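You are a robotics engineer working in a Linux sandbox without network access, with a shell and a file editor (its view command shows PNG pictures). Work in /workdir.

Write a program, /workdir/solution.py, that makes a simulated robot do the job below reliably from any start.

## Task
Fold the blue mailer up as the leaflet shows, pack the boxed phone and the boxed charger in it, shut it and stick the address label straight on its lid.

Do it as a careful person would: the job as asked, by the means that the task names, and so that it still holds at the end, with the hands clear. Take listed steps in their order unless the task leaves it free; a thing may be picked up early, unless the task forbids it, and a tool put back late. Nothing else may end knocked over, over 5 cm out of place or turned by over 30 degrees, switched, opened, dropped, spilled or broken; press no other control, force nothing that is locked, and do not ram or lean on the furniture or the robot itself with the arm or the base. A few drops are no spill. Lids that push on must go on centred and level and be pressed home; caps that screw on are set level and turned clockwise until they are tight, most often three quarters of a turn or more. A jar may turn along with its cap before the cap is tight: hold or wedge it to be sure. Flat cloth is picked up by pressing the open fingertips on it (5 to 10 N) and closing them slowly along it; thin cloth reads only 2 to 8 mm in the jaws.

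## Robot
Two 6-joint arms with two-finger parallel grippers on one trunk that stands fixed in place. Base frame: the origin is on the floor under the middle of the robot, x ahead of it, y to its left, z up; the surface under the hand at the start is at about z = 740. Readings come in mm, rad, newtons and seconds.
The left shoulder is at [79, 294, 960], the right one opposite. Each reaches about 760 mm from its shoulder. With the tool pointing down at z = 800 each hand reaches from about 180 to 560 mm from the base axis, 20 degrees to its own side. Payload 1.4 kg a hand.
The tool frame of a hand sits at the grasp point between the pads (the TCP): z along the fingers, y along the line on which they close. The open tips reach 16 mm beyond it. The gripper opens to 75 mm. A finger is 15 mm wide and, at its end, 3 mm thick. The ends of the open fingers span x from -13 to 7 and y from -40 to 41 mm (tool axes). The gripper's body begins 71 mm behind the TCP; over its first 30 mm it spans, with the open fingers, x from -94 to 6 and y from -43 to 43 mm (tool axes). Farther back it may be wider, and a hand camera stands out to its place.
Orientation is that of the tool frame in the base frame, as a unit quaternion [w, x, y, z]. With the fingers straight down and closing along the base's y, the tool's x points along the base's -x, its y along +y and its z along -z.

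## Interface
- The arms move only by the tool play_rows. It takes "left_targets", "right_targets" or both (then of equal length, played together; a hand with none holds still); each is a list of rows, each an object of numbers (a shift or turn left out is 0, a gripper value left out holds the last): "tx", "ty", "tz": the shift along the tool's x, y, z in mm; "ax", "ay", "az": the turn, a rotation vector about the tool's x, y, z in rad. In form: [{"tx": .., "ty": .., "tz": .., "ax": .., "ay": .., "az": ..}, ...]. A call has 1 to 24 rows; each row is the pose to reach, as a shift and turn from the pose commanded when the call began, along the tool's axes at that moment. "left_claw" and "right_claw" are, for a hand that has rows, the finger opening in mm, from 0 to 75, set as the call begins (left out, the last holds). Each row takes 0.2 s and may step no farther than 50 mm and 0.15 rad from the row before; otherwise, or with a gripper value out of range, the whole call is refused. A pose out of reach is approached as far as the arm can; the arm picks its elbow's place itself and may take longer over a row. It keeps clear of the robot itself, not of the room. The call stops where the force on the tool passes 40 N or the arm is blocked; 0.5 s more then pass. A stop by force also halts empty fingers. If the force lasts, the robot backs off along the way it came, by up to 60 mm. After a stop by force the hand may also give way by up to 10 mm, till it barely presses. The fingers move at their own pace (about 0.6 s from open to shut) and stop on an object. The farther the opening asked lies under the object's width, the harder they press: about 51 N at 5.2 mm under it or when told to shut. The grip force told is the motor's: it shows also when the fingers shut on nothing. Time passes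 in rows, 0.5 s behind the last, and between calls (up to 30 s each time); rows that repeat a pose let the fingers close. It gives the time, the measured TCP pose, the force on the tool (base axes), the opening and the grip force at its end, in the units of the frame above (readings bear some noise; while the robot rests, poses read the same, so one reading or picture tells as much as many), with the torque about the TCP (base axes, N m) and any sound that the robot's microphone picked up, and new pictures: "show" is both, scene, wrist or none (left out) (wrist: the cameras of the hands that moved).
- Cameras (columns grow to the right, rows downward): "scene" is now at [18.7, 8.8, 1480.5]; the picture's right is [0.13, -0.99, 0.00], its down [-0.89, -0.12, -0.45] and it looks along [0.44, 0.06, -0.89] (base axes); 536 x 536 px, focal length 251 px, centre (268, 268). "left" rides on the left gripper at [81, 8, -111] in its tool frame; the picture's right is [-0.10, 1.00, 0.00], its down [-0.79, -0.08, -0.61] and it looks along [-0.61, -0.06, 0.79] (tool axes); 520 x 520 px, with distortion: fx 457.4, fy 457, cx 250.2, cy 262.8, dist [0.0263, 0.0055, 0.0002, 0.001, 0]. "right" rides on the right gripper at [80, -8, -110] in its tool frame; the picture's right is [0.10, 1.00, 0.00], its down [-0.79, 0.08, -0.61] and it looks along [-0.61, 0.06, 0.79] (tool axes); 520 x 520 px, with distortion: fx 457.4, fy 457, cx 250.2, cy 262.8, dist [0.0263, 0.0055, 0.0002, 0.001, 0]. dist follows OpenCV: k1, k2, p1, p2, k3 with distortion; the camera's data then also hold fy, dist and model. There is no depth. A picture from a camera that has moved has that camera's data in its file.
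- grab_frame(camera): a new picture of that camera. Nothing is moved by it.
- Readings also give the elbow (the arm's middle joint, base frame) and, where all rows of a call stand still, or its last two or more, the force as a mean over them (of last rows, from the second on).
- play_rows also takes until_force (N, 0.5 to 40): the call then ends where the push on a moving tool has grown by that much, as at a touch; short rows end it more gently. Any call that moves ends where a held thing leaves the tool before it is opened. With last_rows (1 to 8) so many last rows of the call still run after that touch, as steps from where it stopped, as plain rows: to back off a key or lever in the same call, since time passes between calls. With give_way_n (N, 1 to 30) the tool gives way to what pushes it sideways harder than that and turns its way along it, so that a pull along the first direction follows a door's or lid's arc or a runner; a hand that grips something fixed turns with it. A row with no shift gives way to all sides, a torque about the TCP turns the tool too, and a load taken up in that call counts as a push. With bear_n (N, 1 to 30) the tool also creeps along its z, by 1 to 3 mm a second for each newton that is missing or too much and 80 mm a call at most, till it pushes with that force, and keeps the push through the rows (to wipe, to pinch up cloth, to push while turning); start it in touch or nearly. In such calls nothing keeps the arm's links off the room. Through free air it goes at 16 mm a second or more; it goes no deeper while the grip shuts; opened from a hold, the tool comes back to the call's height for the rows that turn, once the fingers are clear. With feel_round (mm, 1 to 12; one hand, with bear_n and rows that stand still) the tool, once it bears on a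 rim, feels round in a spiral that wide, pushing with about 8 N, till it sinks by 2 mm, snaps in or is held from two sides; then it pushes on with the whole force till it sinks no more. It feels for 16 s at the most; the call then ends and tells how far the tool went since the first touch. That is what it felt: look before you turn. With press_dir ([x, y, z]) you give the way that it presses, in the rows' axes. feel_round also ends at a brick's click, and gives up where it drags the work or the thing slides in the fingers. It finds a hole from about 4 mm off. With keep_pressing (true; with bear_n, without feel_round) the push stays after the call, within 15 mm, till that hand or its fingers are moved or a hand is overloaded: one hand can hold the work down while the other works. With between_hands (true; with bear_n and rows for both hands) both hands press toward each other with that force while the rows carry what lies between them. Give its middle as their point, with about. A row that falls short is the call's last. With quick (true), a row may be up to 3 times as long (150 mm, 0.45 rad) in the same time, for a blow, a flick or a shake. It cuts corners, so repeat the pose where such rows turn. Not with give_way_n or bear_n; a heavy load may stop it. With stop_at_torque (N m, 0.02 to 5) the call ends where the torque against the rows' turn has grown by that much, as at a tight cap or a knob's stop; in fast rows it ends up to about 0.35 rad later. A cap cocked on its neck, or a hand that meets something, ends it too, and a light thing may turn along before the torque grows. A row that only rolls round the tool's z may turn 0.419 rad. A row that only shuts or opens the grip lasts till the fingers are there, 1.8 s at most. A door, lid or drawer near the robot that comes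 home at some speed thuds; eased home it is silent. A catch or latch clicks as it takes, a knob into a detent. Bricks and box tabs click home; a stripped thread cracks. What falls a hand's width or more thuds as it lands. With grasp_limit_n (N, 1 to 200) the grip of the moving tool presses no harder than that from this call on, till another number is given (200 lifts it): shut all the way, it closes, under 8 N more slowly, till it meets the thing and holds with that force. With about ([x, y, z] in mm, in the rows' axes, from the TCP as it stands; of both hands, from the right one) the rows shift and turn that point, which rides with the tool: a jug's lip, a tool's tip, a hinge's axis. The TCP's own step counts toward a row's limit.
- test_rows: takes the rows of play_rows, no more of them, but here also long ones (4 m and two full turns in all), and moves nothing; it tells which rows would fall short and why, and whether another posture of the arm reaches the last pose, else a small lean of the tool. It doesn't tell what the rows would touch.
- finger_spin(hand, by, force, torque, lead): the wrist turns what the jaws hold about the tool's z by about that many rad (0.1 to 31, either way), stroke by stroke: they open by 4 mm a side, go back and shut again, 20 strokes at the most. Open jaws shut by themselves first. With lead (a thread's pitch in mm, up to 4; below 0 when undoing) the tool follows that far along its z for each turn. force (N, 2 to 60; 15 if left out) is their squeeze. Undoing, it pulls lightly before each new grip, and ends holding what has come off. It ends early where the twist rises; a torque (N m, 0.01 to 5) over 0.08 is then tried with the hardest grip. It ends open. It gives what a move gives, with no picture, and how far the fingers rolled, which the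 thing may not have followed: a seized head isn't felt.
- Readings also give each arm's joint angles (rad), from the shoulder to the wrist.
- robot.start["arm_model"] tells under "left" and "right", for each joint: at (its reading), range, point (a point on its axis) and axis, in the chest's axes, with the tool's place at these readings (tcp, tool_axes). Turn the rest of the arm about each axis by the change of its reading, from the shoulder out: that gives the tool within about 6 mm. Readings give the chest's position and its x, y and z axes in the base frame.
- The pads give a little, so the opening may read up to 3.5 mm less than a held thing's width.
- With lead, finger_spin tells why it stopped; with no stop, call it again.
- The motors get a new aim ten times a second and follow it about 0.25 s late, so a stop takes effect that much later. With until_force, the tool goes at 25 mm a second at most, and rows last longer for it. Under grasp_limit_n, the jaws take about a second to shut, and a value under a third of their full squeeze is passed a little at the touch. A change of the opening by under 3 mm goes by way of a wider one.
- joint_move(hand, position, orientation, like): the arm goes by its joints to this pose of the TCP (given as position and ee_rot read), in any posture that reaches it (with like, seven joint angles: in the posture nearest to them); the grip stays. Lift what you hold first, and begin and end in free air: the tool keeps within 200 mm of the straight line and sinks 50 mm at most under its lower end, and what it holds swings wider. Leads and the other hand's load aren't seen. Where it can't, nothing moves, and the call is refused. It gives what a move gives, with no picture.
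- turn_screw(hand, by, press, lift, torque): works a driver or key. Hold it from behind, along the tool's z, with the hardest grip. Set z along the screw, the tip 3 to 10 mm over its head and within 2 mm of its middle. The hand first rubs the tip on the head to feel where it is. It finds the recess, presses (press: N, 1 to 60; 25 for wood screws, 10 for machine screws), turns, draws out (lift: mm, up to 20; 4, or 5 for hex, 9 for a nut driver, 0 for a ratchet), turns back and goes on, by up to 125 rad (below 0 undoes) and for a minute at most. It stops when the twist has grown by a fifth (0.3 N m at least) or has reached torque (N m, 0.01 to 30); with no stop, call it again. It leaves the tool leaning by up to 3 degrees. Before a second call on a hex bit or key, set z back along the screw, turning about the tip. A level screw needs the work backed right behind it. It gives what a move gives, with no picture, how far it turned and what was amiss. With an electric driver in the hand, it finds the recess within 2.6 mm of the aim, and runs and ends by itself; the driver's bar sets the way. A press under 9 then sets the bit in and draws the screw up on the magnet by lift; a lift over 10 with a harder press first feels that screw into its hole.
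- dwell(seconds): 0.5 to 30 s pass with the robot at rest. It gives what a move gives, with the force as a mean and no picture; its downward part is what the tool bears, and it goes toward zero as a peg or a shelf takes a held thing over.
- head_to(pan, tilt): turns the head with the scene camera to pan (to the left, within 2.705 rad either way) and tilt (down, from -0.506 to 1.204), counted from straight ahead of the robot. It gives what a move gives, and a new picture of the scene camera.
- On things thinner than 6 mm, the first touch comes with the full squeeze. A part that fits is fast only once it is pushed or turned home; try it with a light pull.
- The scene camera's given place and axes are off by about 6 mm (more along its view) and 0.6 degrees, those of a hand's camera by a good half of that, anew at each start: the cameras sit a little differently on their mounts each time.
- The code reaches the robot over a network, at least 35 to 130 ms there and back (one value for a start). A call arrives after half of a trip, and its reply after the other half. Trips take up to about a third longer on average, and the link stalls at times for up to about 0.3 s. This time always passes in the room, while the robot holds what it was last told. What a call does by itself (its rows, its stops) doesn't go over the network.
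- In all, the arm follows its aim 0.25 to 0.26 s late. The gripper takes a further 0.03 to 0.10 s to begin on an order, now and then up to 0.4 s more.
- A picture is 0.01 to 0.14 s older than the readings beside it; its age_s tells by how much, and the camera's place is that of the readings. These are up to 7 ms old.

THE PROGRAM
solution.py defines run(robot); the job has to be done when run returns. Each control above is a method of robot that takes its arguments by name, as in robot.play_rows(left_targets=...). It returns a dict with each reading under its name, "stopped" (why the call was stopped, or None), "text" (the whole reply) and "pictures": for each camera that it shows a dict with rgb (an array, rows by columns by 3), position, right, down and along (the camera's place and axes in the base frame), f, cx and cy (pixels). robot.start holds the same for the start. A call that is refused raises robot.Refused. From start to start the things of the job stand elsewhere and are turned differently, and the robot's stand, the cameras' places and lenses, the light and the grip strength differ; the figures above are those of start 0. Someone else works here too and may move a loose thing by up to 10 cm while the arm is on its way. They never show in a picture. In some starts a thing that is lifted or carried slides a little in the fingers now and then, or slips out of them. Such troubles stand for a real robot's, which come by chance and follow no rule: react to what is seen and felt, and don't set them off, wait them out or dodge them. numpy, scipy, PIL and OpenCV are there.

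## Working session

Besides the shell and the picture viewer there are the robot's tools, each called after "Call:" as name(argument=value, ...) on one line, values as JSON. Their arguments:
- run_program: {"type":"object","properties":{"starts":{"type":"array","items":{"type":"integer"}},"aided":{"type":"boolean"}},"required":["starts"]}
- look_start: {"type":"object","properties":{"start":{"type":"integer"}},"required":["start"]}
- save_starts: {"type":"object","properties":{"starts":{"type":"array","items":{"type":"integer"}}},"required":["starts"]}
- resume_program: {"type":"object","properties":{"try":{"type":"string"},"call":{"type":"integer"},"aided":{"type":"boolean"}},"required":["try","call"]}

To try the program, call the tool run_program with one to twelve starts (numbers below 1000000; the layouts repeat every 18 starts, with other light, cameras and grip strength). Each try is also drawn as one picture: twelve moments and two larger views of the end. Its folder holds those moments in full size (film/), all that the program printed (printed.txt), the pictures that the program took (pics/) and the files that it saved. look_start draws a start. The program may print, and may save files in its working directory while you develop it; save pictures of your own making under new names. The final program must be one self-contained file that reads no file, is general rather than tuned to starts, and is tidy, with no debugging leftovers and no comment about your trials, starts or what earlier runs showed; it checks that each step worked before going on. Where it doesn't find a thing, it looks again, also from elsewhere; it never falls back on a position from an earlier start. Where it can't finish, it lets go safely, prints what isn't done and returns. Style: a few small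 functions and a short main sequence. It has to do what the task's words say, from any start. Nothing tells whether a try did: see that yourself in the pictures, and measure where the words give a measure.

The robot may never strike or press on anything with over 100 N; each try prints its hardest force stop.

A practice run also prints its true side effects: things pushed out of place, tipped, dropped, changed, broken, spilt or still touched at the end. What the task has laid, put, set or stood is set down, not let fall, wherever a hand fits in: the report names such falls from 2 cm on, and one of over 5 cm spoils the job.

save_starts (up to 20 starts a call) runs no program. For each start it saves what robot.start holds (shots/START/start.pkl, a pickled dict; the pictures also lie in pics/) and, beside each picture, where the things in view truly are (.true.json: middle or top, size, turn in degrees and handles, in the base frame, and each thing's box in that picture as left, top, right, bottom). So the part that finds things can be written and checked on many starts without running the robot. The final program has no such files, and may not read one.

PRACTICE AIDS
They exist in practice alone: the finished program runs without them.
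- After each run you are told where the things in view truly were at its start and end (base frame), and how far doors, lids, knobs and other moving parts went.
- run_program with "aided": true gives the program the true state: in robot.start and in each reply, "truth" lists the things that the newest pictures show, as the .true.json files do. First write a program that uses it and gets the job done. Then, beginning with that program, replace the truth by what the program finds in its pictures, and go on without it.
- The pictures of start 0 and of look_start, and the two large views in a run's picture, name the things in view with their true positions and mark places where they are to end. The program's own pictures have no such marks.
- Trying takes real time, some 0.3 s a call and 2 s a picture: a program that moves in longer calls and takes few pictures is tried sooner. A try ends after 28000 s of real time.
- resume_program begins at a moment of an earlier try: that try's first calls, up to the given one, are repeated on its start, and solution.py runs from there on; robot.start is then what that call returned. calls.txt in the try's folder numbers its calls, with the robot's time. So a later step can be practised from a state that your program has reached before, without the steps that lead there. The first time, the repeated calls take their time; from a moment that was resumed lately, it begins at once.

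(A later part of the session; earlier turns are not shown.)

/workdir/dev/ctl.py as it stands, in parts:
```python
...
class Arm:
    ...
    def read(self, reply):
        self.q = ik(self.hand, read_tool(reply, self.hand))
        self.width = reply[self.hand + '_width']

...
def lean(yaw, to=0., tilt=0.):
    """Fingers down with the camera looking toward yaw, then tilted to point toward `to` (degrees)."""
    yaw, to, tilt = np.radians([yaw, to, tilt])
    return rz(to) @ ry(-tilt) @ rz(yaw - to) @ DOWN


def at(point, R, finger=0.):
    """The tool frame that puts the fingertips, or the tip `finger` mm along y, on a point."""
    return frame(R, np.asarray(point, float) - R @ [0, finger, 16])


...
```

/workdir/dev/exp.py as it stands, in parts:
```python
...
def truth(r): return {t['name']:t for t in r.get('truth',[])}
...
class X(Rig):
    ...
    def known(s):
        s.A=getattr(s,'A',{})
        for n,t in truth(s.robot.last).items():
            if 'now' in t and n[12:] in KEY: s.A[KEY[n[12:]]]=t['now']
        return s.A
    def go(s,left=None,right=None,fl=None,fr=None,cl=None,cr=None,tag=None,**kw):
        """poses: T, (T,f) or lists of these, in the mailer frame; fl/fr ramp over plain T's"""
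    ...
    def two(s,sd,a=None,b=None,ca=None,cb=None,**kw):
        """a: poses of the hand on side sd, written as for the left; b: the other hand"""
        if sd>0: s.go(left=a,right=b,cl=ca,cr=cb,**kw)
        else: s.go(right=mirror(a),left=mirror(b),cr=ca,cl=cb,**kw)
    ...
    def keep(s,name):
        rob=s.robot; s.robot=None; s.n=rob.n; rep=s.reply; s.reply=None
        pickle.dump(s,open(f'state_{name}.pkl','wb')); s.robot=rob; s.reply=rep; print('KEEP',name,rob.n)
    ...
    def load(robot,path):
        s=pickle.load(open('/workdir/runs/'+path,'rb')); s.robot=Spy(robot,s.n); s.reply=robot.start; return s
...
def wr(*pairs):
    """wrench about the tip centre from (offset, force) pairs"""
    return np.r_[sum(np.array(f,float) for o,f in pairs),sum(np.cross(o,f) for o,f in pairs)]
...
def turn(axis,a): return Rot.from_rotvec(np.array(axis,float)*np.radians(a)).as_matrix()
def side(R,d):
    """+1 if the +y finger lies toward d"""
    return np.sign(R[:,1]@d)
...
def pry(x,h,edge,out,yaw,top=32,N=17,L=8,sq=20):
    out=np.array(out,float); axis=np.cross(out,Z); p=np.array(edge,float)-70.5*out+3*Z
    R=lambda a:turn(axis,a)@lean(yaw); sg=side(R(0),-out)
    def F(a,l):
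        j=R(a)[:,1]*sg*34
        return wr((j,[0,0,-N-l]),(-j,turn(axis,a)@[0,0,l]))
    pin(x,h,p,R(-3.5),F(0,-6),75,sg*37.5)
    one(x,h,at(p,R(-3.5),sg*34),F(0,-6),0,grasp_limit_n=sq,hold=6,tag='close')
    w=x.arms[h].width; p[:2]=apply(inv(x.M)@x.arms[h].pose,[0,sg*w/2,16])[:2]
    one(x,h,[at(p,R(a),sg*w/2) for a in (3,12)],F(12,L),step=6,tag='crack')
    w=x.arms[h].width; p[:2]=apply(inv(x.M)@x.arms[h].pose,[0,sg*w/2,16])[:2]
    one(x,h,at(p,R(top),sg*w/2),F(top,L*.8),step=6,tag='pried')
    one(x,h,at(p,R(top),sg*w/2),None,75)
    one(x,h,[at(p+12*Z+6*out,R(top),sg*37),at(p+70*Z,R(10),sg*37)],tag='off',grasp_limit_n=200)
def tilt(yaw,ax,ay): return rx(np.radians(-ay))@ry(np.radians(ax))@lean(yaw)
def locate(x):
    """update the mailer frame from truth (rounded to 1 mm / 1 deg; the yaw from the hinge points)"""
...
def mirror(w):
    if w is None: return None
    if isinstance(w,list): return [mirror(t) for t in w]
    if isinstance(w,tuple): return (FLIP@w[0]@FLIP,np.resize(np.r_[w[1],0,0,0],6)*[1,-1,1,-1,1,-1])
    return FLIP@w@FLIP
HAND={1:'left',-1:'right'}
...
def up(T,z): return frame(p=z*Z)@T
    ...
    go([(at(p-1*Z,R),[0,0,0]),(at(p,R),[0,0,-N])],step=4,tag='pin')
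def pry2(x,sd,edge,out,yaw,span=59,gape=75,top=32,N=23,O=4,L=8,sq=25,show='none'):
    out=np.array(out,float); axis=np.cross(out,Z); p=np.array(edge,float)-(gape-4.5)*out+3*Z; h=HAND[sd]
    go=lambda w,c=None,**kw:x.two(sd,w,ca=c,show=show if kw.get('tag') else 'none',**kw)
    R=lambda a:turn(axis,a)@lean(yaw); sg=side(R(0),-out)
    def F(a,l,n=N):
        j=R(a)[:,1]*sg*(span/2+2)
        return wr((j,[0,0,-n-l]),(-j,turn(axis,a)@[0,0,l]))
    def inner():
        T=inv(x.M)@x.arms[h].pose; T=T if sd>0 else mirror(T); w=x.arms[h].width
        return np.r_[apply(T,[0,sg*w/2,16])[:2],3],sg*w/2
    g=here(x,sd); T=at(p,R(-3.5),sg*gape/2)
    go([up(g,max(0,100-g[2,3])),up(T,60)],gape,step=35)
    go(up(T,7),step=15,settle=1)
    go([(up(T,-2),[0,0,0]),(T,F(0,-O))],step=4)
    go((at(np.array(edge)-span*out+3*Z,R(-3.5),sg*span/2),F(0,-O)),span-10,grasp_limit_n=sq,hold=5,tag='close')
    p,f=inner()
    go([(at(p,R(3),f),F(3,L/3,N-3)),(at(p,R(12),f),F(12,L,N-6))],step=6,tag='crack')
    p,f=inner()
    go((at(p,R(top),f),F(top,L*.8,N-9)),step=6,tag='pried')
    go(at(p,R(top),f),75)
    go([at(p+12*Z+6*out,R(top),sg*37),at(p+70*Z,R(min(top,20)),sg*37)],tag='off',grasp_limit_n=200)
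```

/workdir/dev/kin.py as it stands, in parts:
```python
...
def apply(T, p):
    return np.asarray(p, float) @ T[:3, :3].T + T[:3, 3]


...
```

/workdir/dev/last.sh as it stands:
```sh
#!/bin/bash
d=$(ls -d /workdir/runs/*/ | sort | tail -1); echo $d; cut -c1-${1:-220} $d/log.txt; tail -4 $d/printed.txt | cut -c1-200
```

```bash
cd /workdir; cp solution.py dev/sweep_back.py; cat > solution.py <<'E'
import sys; sys.path.insert(0,'/workdir/dev')
from exp import *
def trial(x,sd,edge,out,yaw,N,O,sq,y,st,t0,top=9.5,L=7,gape=72):
    out=np.array(out,float); axis=np.cross(out,Z); edge=np.array([edge,y,0.]); p=edge-(gape-4.5)*out+3*Z; h=HAND[sd]; go=lambda w,c=None,**kw:x.two(sd,w,ca=c,**kw)
    R=lambda a:turn(axis,a)@lean(yaw)@ry(np.radians(st)); sg=side(R(0),-out); o=f'N{N} O{O} sq{sq} y{y} st{st} t{t0}:'
    def F(a,l,n=N):
        j=R(a)[:,1]*sg*32
        return wr((j,[0,0,-n-l]),(-j,turn(axis,a)@[0,0,l]))
    def inner():
        nonlocal o
        T=inv(x.M)@x.arms[h].pose; T=T if sd>0 else mirror(T); w=x.arms[h].width; A=x.known(); m=truth(x.reply).get('blue mailer',{'centre':x.M[:3,3]})['centre']; dx=m[0]-x.M[0,3]
        i,u=apply(T,[[0,sg*w/2,16],[0,-sg*w/2,16]])
        o+=f" | t{np.degrees(np.arcsin(-sg*T[2,1])):.1f} w{w:.1f} g{x.reply[h+'_finger_force']:.0f} in{i[0]-dx:.0f},{i[2]:.1f} out{u[0]-dx:.0f},{u[2]:.1f} B{A.get('back',0):.0f} e{A.get(('back ear',sd),0):.0f}"
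        return np.r_[i[:2],3],sg*w/2
    T=at(p,R(t0),sg*gape/2)
    go(up(T,25),gape,step=25)
    go(up(T,7),step=15,settle=1)
    go([(up(T,-2),[0,0,0]),(T,F(0,-O))],step=4)
    go((at(edge-60*out+3*Z,R(t0),sg*30),F(0,-O)),40,grasp_limit_n=sq,hold=7); p,f=inner()
    go([(at(p,R(1),f),F(0,1,N-3)),(at(p,R(top),f),F(top,L,N-6))],step=4); p,f=inner()
    print(o)
    go(at(p,R(top),f),gape,hold=1)
    go([at(p+5*Z,R(top+10),sg*35),at(p+25*Z,R(0),sg*37)]); locate(x)
def run(robot):
    x=X.load(robot,'027_start0/state_front.pkl')
    x.go(left=at([78,108,90],lean(-90)),cl=75); locate(x)
    for k in range(2):
      for a in ((23,6,14,104,0,-3.5),(23,6,18,104,0,-3.5),(23,6,22,104,0,-3.5),(23,9,18,104,0,-3.5),(23,6,18,104,8,-3.5),(23,6,18,104,-8,-3.5),(23,6,18,107,0,-3.5),(16,6,18,104,0,-3.5)):
        trial(x,1,111.8,[1,0,0],-90,*a)
E
```

```text
(no output)
```

Call:
resume_program(try="027_start0", call=11, aided=true)

```text
start 0: the program ran to its end; ended at 222 s after 146 calls; force stops 0; side effects: none; picture: runs/032_start0/film.png
truly, at the start (base frame, mm): blue mailer middle [376.0, 36.0, 741.0], turned -86.0 degrees; boxed phone middle [547.0, -158.0, 749.0], turned 46.0 degrees; blue mailer inside top [380.0, 37.0, 743.0], turned -86.0 degrees; boxed charger middle [366.0, -279.0, 750.0], turned 77.0 degrees; address label middle [414.0, 384.0, 815.0], turned -90.0 degrees; blue mailer left wall top middle [363.0, 196.0, 741.0], turned to -0.0 degrees (shut 90.0, open 0.0); blue mailer left outer wall middle [366.0, 161.0, 741.0], turned to -0.0 degrees (shut 90.0, open 0.0); blue mailer left inner wall middle [360.0, 229.0, 741.0], turned to -0.0 degrees (shut 90.0, open 0.0); blue mailer left front ear middle [286.0, 142.0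, 741.0], turned to -0.0 degrees (shut 90.0, open 0.0); blue mailer left back ear middle [448.0, 155.0, 741.0], turned to 0.0 degrees (shut 90.0, open 0.0); blue mailer front wall middle [293.0, 30.0, 741.0], turned to 0.0 degrees (shut 90.0, open 0.0); blue mailer right front ear middle [303.0, -82.0, 741.0], turned to -0.0 degrees (shut 90.0, open 0.0); blue mailer back wall middle [459.0, 43.0, 741.0], turned to -0.0 degrees (shut 90.0, open 0.0); blue mailer left lid wing middle [531.0, 154.0, 741.0], turned to 0.0 degrees (shut 90.0, open 0.0); label feeder middle [457.0, 384.0, 777.0], turned -90.0 degrees; blue mailer right inner wall middle [391.0, -157.0, 741.0], turned to -0.0 degrees (shut 90.0, open 0.0)
truly, at the end (base frame, mm): blue mailer middle [387.0, 36.0, 741.0], turned -86.0 degrees; boxed phone middle [547.0, -158.0, 749.0], turned 46.0 degrees; blue mailer inside top [391.0, 36.0, 743.0], turned -86.0 degrees; boxed charger middle [366.0, -279.0, 750.0], turned 77.0 degrees; blue mailer left back ear middle [461.0, 154.0, 742.0], turned to -0.0 degrees (shut 90.0, open 0.0); blue mailer left lid wing middle [544.0, 151.0, 742.0], turned to 0.9 degrees (shut 90.0, open 0.0); blue mailer left outer wall middle [379.0, 161.0, 742.0], turned to 0.0 degrees (shut 90.0, open 0.0); blue mailer back wall middle [470.0, 41.0, 742.0], turned to 0.2 degrees (shut 90.0, open 0.0); blue mailer left wall top middle [377.0, 196.0, 742.0], turned to 0.4 degrees (shut 90.0, open 0.0); blue mailer lid middle [551.0, 46.0, 742.0], turned to -0.3 degrees (shut 90.0, open 0.0); blue mailer left inner wall middle [375.0, 230.0, 742.0], turned to 0.0 degrees (shut 90.0, open 0.0); blue mailer right inner wall middle [399.0, -157.0, 742.0], turned to -0.1 degrees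 (shut 90.0, open 0.0); blue mailer right wall top middle [397.0, -123.0, 742.0], turned to -0.1 degrees (shut 90.0, open 0.0); blue mailer right front ear middle [314.0, -81.0, 749.0], turned to -0.0 degrees (shut 90.0, open 0.0); blue mailer right outer wall middle [395.0, -89.0, 742.0], turned to 0.1 degrees (shut 90.0, open 0.0); blue mailer left front ear middle [299.0, 143.0, 749.0], turned to 0.0 degrees (shut 90.0, open 0.0)
truly, parts that move: blue mailer left wall top turns from 90 (shut) to 0 (open) degrees: -0 at the start, -0 to 0.4 on the way, 0.4 at the end; blue mailer left outer wall turns from 90 (shut) to 0 (open) degrees: -0 at the start, -0 to 0.2 on the way, 0 at the end; blue mailer left inner wall turns from 90 (shut) to 0 (open) degrees: -0 at the start, -0.1 to -0 on the way, 0 at the end; blue mailer left front ear turns from 90 (shut) to 0 (open) degrees: -0 at the start, -0 to -0 on the way, 0 at the end; blue mailer left back ear turns from 90 (shut) to 0 (open) degrees: 0 at the start, -1.1 to 4.4 on the way, -0 at the end; blue mailer front wall turns from 90 (shut) to 0 (open) degrees: 0 at the start, 0 to 14 on the way, 14 at the end; blue mailer right front ear turns from 90 (shut) to 0 (open) degrees: -0 at the start, -0.1 to -0 on the way, -0 at the end; blue mailer back wall turns from 90 (shut) to 0 (open) degrees: -0 at the start, -0.1 to 12.5 on the way, 0.2 at the end
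```

```bash
cd /workdir; dev/last.sh 200
```

```text
/workdir/runs/032_start0/
    located 13 [373.9  36. ] 4.3 M[374, 36, 742] 5 t0 
N23 O6 sq14 y104 st0 t-3.5: | t-0.5 w42.4 g5 in75,0.2 out118,-0.1 B0 e0 | t9.6 w40.2 g0 in74,1.5 out113,8.2 B0 e-0
    located 22 [370.9  35. ] 5.5 M[371, 35, 741] 5 t0 
N23 O6 sq18 y104 st0 t-3.5: | t-2.4 w63.1 g14 in50,0.5 out113,-2.1 B0 e0 | t9.2 w47.9 g0 in53,1.7 out100,9.4 B0 e1
    located 31 [372.9  34.6] 4.9 M[373, 35, 741] 5 t0 lbe=1
N23 O6 sq22 y104 st0 t-3.5: | t-2.4 w55.9 g19 in57,0.2 out113,-2.1 B0 e1 | t9.4 w56.0 g18 in57,1.3 out112,10.4 B12 e-1
    located 40 [374.7  34.1] 5.3 M[375, 34, 742] 5 t0 
N23 O9 sq18 y104 st0 t-3.5: | t-2.5 w61.6 g15 in52,0.4 out113,-2.3 B0 e0 | t10.2 w56.5 g11 in56,1.7 out111,11.7 B12 e3
    located 49 [377.6  35. ] 4.6 M[378, 35, 742] 4 t0 Lid=1 lbe=1
N23 O6 sq18 y104 st8 t-3.5: | t-1.9 w61.1 g15 in53,0.3 out114,-1.8 B0 e1 | t10.2 w56.1 g15 in57,1.5 out112,11.4 B12 e2
    located 58 [379.9  36.2] 3.8 M[380, 36, 741] 4 t0 lbe=1 lw=1
N23 O6 sq18 y104 st-8 t-3.5: | t-2.6 w53.3 g14 in59,1.0 out112,-1.4 B0 e-0 | t8.6 w39.7 g0 in59,2.4 out99,8.3 B0 e-0
    located 67 [378.4  35.9] 3.9 M[378, 36, 742] 4 t0 
N23 O6 sq18 y107 st0 t-3.5: | t-2.5 w58.9 g14 in53,0.4 out112,-2.2 B0 e0 | t9.7 w56.1 g14 in55,1.7 out110,11.1 B12 e4
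    located 76 [381.6  35.9] 3.9 M[382, 36, 742] 4 t0 Lid=1 lbe=1
N16 O6 sq18 y104 st0 t-3.5: | t-2.3 w56.2 g12 in57,1.5 out113,-0.8 B0 e1 | t9.4 w56.0 g15 in57,2.5 out112,11.6 B12 e2
    located 85 [382.1  36.3] 3.0 M[382, 36, 742] 3 t0 lbe=1 lw=1
N23 O6 sq14 y104 st0 t-3.5: | t-2.5 w57.9 g11 in55,0.4 out113,-2.2 B0 e1 | t9.8 w57.7 g8 in54,1.5 out111,11.3 B12 e4
    located 94 [383.4  36.6] 2.7 M[383, 37, 742] 3 t0 lbe=1 lw=1
N23 O6 sq18 y104 st0 t-3.5: | t-2.4 w56.7 g14 in56,0.3 out112,-2.1 B0 e1 | t9.7 w56.0 g15 in55,1.5 out110,10.9 B12 e3
    located 103 [385.4  37. ] 2.2 M[385, 37, 742] 2 t0 Lid=1 lbe=1
N23 O6 sq22 y104 st0 t-3.5: | t-2.7 w54.7 g19 in58,0.4 out113,-2.2 B0 e-0 | t9.6 w51.1 g20 in60,2.5 out110,11.0 B12 e-1
    located 112 [384.6  37.4] 1.6 M[385, 37, 742] 2 t0 lw=1
N23 O9 sq18 y104 st0 t-3.5: | t-2.5 w55.5 g15 in57,0.1 out112,-2.3 B0 e-0 | t9.5 w55.1 g15 in56,1.9 out110,11.0 B12 e-1
    located 121 [383.6  36.1] 2.8 M[384, 36, 742] 2 t0 lw=1
N23 O6 sq18 y104 st8 t-3.5: | t-1.9 w56.0 g15 in58,-0.1 out114,-2.0 B0 e0 | t9.5 w56.1 g15 in57,0.6 out113,9.9 B11 e-0
    located 130 [385.9  35. ] 4.3 M[386, 35, 741] 4 t0 lbe=1 lw=1
N23 O6 sq18 y104 st-8 t-3.5: | t-2.4 w59.5 g14 in54,1.0 out113,-1.5 B0 e1 | t8.8 w39.9 g0 in56,2.2 out95,8.3 B0 e1
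    located 139 [385.9  35.9] 3.7 M[386, 36, 742] 4 t0 lbe=1 lw=1
N23 O6 sq18 y107 st0 t-3.5: | t-2.5 w58.8 g15 in54,0.4 out113,-2.2 B0 e1 | t9.9 w56.0 g14 in56,1.4 out111,11.0 B12 e4
    located 148 [387.1  36.3] 3.0 M[387, 36, 742] 3 t0 Lid=1 lbe=1 lw=1
N16 O6 sq18 y104 st0 t-3.5: | t-2.5 w55.1 g14 in57,1.3 out112,-1.1 B0 e-0 | t9.6 w54.6 g15 in57,3.0 out111,12.1 B12 e-1
    located 157 [386.9  35.9] 3.7 M[387, 36, 741] 4 t0 lw=1
```

```bash
cd /workdir; python - <<'E'
s=open('/workdir/dev/exp.py').read()
s=s.replace("top=32,N=23,O=4,L=8,sq=25,show='none'):","top=32,N=19,O=7,L=8,sq=20,st=0,show='none'):").replace("R=lambda a:turn(axis,a)@lean(yaw); sg=side(R(0),-out)\n    def F(a,l,n=N)","R=lambda a:turn(axis,a)@lean(yaw)@ry(np.radians(st)); sg=side(R(0),-out)\n    def F(a,l,n=N)")
s=s.replace("""span-10,grasp_limit_n=sq,hold=5,tag='close')
    p,f=inner()
    go([(at(p,R(3),f),F(3,L/3,N-3)),(at(p,R(12),f),F(12,L,N-6))],step=6,tag='crack')
    p,f=inner()
    go((at(p,R(top),f),F(top,L*.8,N-9)),step=6,tag='pried')""","""span-16,grasp_limit_n=sq,hold=7,tag='close')
    p,f=inner()
    go([(at(p,R(1),f),F(0,1,N-2)),(at(p,R(14),f),F(14,L,N-4))],step=4,tag='crack')
    p,f=inner()
    if x.arms[h].width<span-10:
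        go(at(p,R(14),f),gape,hold=1); go([at(p+5*Z,R(24),sg*35),at(p+70*Z,R(0),sg*37)]); return False
    go((at(p,R(top),f),F(top,L*.8,N-6)),step=6,tag='pried')""")
s+="    return True\n"
open('/workdir/dev/exp.py','w').write(s)
s=open('/workdir/dev/sweep_back.py').read()
s=s.replace("    x=X.load(robot,'030_start0/state_pried.pkl')\n","""    x=X.load(robot,'027_start0/state_front.pkl')
    x.go(left=at([78,108,90],lean(-90)),cl=75); locate(x)
    for k in range(4):
        ok=pry2(x,1,[111.8,105,0],[1,0,0],-90,span=57,gape=72,top=55,st=3); locate(x)
        if ok: break
    x.keep('pried')
""")
s=s.replace("[BW(125),BW(129),BW(134),BW(145)],[(at(P,H),[0,0,0]),at(P+[-10,0,14],H),at(P+[-35,-50,25],tilt(90,-28,-20))","[BW(124),BW(127),BW(133),BW(145)],[(at(P+[0,0,3],H),[0,0,0]),at(P+[-8,0,18],H),at(P+[-35,-50,35],tilt(90,-28,-20))")
open('/workdir/solution.py','w').write(s)
E
```

```text
(no output)
```

Call:
resume_program(try="027_start0", call=11, aided=true)

```text
start 0: the program ran to its end; ended at 144 s after 60 calls; force stops 0; side effects: none; picture: runs/033_start0/film.png
truly, at the start (base frame, mm): blue mailer middle [376.0, 36.0, 741.0], turned -86.0 degrees; boxed phone middle [547.0, -158.0, 749.0], turned 46.0 degrees; blue mailer inside top [380.0, 37.0, 743.0], turned -86.0 degrees; boxed charger middle [366.0, -279.0, 750.0], turned 77.0 degrees; address label middle [414.0, 384.0, 815.0], turned -90.0 degrees; blue mailer left wall top middle [363.0, 196.0, 741.0], turned to -0.0 degrees (shut 90.0, open 0.0); blue mailer left outer wall middle [366.0, 161.0, 741.0], turned to -0.0 degrees (shut 90.0, open 0.0); blue mailer left inner wall middle [360.0, 229.0, 741.0], turned to -0.0 degrees (shut 90.0, open 0.0); blue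 mailer left front ear middle [286.0, 142.0, 741.0], turned to -0.0 degrees (shut 90.0, open 0.0); blue mailer left back ear middle [448.0, 155.0, 741.0], turned to 0.0 degrees (shut 90.0, open 0.0); blue mailer front wall middle [293.0, 30.0, 741.0], turned to 0.0 degrees (shut 90.0, open 0.0); blue mailer right front ear middle [303.0, -82.0, 741.0], turned to -0.0 degrees (shut 90.0, open 0.0); blue mailer back wall middle [459.0, 43.0, 741.0], turned to -0.0 degrees (shut 90.0, open 0.0); blue mailer left lid wing middle [531.0, 154.0, 741.0], turned to 0.0 degrees (shut 90.0, open 0.0); label feeder middle [457.0, 384.0, 777.0], turned -90.0 degrees; blue mailer right inner wall middle [391.0, -157.0, 741.0], turned to -0.0 degrees (shut 90.0, open 0.0)
truly, at the end (base frame, mm): blue mailer middle [327.0, 2.0, 741.0], turned -65.0 degrees; boxed phone middle [547.0, -158.0, 749.0], turned 46.0 degrees; blue mailer inside top [331.0, 4.0, 743.0], turned -65.0 degrees; boxed charger middle [366.0, -279.0, 750.0], turned 77.0 degrees; address label middle [414.0, 384.0, 815.0], turned -90.0 degrees; blue mailer left lid wing middle [359.0, 134.0, 849.0], turned to 0.7 degrees (shut 90.0, open 0.0); blue mailer right front ear middle [303.0, -134.0, 749.0], turned to 0.0 degrees (shut 90.0, open 0.0); blue mailer right inner wall middle [410.0, -173.0, 742.0], turned to 0.0 degrees (shut 90.0, open 0.0); blue mailer right wall top middle [396.0, -142.0, 742.0], turned to 0.0 degrees (shut 90.0, open 0.0); label feeder middle [457.0, 384.0, 777.0], turned -90.0 degrees; blue mailer right outer wall middle [381.0, -110.0, 742.0], turned to 0.0 degrees (shut 90.0, open 0.0); blue mailer left back ear middle [334.0, 130.0, 770.0], turned to -1.3 degrees (shut 90.0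, open 0.0); blue mailer left inner wall middle [244.0, 177.0, 742.0], turned to 0.0 degrees (shut 90.0, open 0.0); blue mailer right lid wing middle [449.0, -56.0, 849.0], turned to 0.0 degrees (shut 90.0, open 0.0); blue mailer left wall top middle [259.0, 147.0, 742.0], turned to 0.2 degrees (shut 90.0, open 0.0); blue mailer right back ear middle [431.0, -73.0, 770.0], turned to -1.3 degrees (shut 90.0, open 0.0)
truly, parts that move: blue mailer left wall top turns from 90 (shut) to 0 (open) degrees: -0 at the start, -0 to 0.2 on the way, 0.2 at the end; blue mailer left outer wall turns from 90 (shut) to 0 (open) degrees: -0 at the start, -0 to 1.6 on the way, 0.2 at the end; blue mailer left inner wall turns from 90 (shut) to 0 (open) degrees: -0 at the start, -0 to -0 on the way, 0 at the end; blue mailer left front ear turns from 90 (shut) to 0 (open) degrees: -0 at the start, -0 to 0.9 on the way, 0.9 at the end; blue mailer left back ear turns from 90 (shut) to 0 (open) degrees: 0 at the start, -3.9 to 1.3 on the way, -1.3 at the end; blue mailer front wall turns from 90 (shut) to 0 (open) degrees: 0 at the start, 0 to 13.9 on the way, 13.9 at the end; blue mailer right front ear turns from 90 (shut) to 0 (open) degrees: -0 at the start, -0 to -0 on the way, 0 at the end; blue mailer back wall turns from 90 (shut) to 0 (open) degrees: -0 at the start, -0.1 to 135.8 on the way, 124.8 at the end
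```

```bash
cd /workdir; dev/last.sh 250
```

```text
/workdir/runs/033_start0/
    located 13 [373.9  36. ] 4.3 M[374, 36, 742] 5 t0 
 18 close      l [ 98.3 100.8   1.3] e[15.1 -4.2 -0. ] f[ -0.3  -0.2 -19.4] w42 r18 | M[372, 36, 742] 5 t0  
 19 crack      l [ 96.1 100.5   6.9] e[-1.6 -0.4 -1.2] f[  1.4   0.  -13.1] w41 r14 | M[372, 36, 742] 5 t0  
    located 22 [369.9  34. ] 5.5 M[370, 34, 742] 5 t0 
 27 close      l [ 88.7 101.5  -0. ] e[ 5.4 -3.5 -1.3] f[  0.1   0.  -18. ] w51 r18 | M[371, 34, 742] 4 t0  
 28 crack      l [ 85.8 102.2   7. ] e[-2.1  0.4 -2.2] f[  1.1  -0.  -11.8] w41 r12 | M[371, 34, 742] 5 t0  
    located 31 [368.9  32. ] 5.5 M[369, 32, 741] 5 t0 
 36 close      l [ 90.3 101.5   0.2] e[ 7.1 -3.5 -1. ] f[  0.1   0.  -18.7] w51 r18 | M[371, 33, 742] 4 t0  
 37 crack      l [ 87.7 102.    6.8] e[-1.9  0.2 -2.3] f[  0.5   0.  -11.2] w40 r12 | M[372, 33, 742] 4 t0  
    located 40 [369.9  31.1] 5.0 M[370, 31, 742] 5 t0 
 45 close      l [ 89.  101.9  -0.3] e[ 5.8 -3.1 -1.5] f[  0.1  -0.  -18.5] w56 r18 | M[373, 33, 742] 4 t0  
 46 crack      l [ 87.  101.6   8. ] e[-1.3 -0.3 -1.7] f[  1.    0.  -10.2] w56 r14 | M[373, 33, 741] 4 t0 B=15 lbe=-1 
 47 pried      l [ 72.2 101.7  23.7] e[-3.7  0.  -2.1] f[ -3.3   0.3 -13.6] w56 r19 | M[373, 33, 741] 4 t0 B=56 lbe=-4 l.fing~base:2 l.fing~outer+:2
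 49 off        l [ 95.8 102.2  84.5] e[ 1.1  0.5 -1.2] f[-0.2 -0.  -0.4] w75 r6 | M[378, 32, 759] 5 t19 B=19 lbe=1 lo=1 
    located 50 [378.2  32. ] 4.9 M[378, 32, 759] 5 t19 F=14 B=19 lbe=1 lo=1
KEEP pried 50
 55 pin        r [-36.   -4.9   2.3] e[-3.   0.1 -0.7] f[  0.2  -0.3 -17.4] w0 r15 | M[376, 32, 741] 5 t0 F=14 B=19 lbe=1 lo=1 
    located 56 [375.6  31.8] 5.2 M[376, 32, 741] 5 t0 F=14 B=19 lbe=1 lo=1
 58 beside     l [231.6 103.8  26.4] e[-1.3 -1.2 -1.6] f[-0.3  0.2  0.5] w0 r8 | M[375, 32, 741] 5 t0 F=14 B=19 lbe=1 
 59 under      l [230.7  61.5  28.1] e[ 1.9  4.5 -2.5] f[-0.8 -0.4  1.6] w0 r11 | M[376, 31, 741] 4 t0 F=14 B=18 lbe=1 l.fing~tuck:0
 60 B45        l [183.3  59.8 103.5] e[-8.3  2.8 -9.7] f[-0.2 -1.2  2.3] w0 r9 | M[376, 31, 742] 4 t0 F=14 B=44 Lid=5 lbe=1 l.fing~tuck:0
 61 B70        l [117.   62.3 156.9] e[-6.8  5.3 -7.8] f[-0.9 -2.3  0.7] w0 r9 | M[376, 30, 742] 3 t1 F=14 B=67 Lid=8 lbe=1 l.fing~tuck:0
 62 B95        l [ 31.5  55.6 174.2] e[-9.8 -1.4 -2. ] f[-1.1  1.   0.4] w0 r6 | M[376, 30, 741] 3 t0 F=14 B=96 Lid=8 lbe=1 
 63 B110       l [-15.2  59.6 144.4] e[-21.9  -0.4   4.9] f[ 1.3 -0.8 -3.8] w0 r8 | M[376, 30, 741] 3 t0 F=14 B=114 Lid=8 
   ! 64 ['the right forearm leant on something, up to 13 N']
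 64 B122       l [ 2.6 65.  89.6] e[ 3.9 -0.  -5.9] f[-2.2  0.8 -1.7] w0 r5 | M[376, 30, 741] 3 t0 F=14 B=125 Lid=-1 Tk=-5 lbe=1 r.body~lid:0
   ! 65 ['the right forearm leant on something, up to 9 N']
 65 B145       l [-33.   66.8  59. ] e[-9.2  1.8 -0.4] f[ 0.4 -0.1 -5. ] w0 r5 r [ -72.8 -167.3   62.5] e[ 0.2 -2.3 -0.5] f[-0.9 -0.7  2.5] w0 r4 | M[338, 5, 741] 23 t0 B=115 Lid=1 lbe=1 lw=1 l.fing~lid:0 l.fing~tuck:2 l.fing~wing+:0 l.body~lid:0 l.b
 66 B172       l [-36.   63.5  28. ] e[ 5.9 -1.5  9.3] f[ -1.2  -2.9 -12.7] w0 r14 | M[339, 8, 743] 28 t1 B=136 Lid=-10 lfe=1 lbe=-3 lo=2 ro=-1 lw=1 l.fing~lid:0 l.fing~wing+:0 l.body~lid:0 l.body~wing+:0
 67 back       l [72.5 67.1 91.7] e[-0.5  2.1 -2.5] f[-0.3  0.2  0.8] w0 r9 | M[337, 9, 742] 28 t0 F=14 B=125 Lid=2 Tk=-3 lbe=-1 rbe=-1 lw=1 
 68 out        l [ 82.9 157.1 115.3] e[-0.1  2.1  1.1] f[-0.2 -0.4 -0.2] w0 r5 | M[336, 9, 741] 28 t0 F=14 B=125 Lid=2 Tk=-3 lbe=-1 rbe=-1 
    located 71 [327.3   2.2] 25.0 M[327, 2, 741] 25 t0 lbe=-1 rbe=-1 lw=1
KEEP back 71
```

View /workdir/v/s0.png

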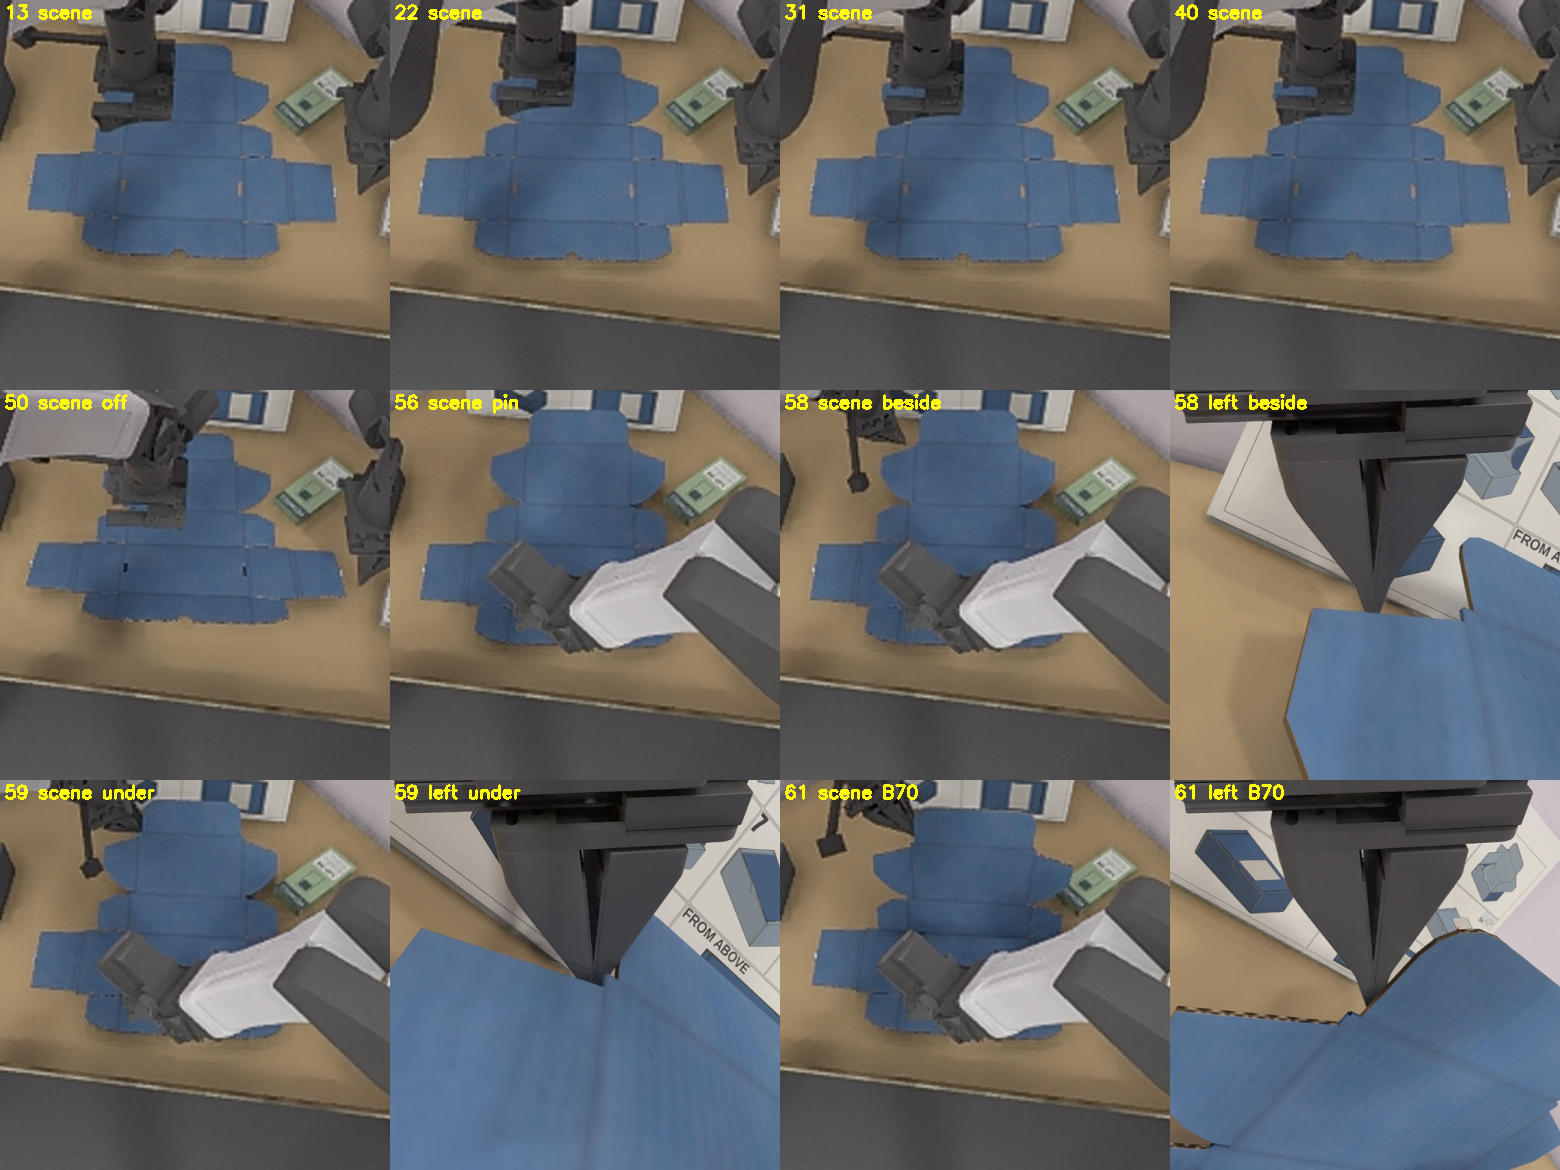

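```bash
cd /workdir; ls; wc -l dev/*.py; ls runs | tail -5
```

```text
dev
pics
runs
shots
solution.py
start0
v
   29 dev/box.py
   26 dev/clr.py
   19 dev/clr2.py
  140 dev/ctl.py
   33 dev/errm.py
  198 dev/exp.py
   35 dev/fitfk.py
   48 dev/geo.py
  107 dev/kin.py
   23 dev/lay.py
   24 dev/mkcal.py
   47 dev/opt.py
   35 dev/plan.py
   26 dev/raw.py
   22 dev/sweep_back.py
    7 dev/t.py
   11 dev/t2.py
   75 dev/tmpl.py
   15 dev/vis0.py
  920 total
029_start0
030_start0
031_start0
032_start0
033_start0
```

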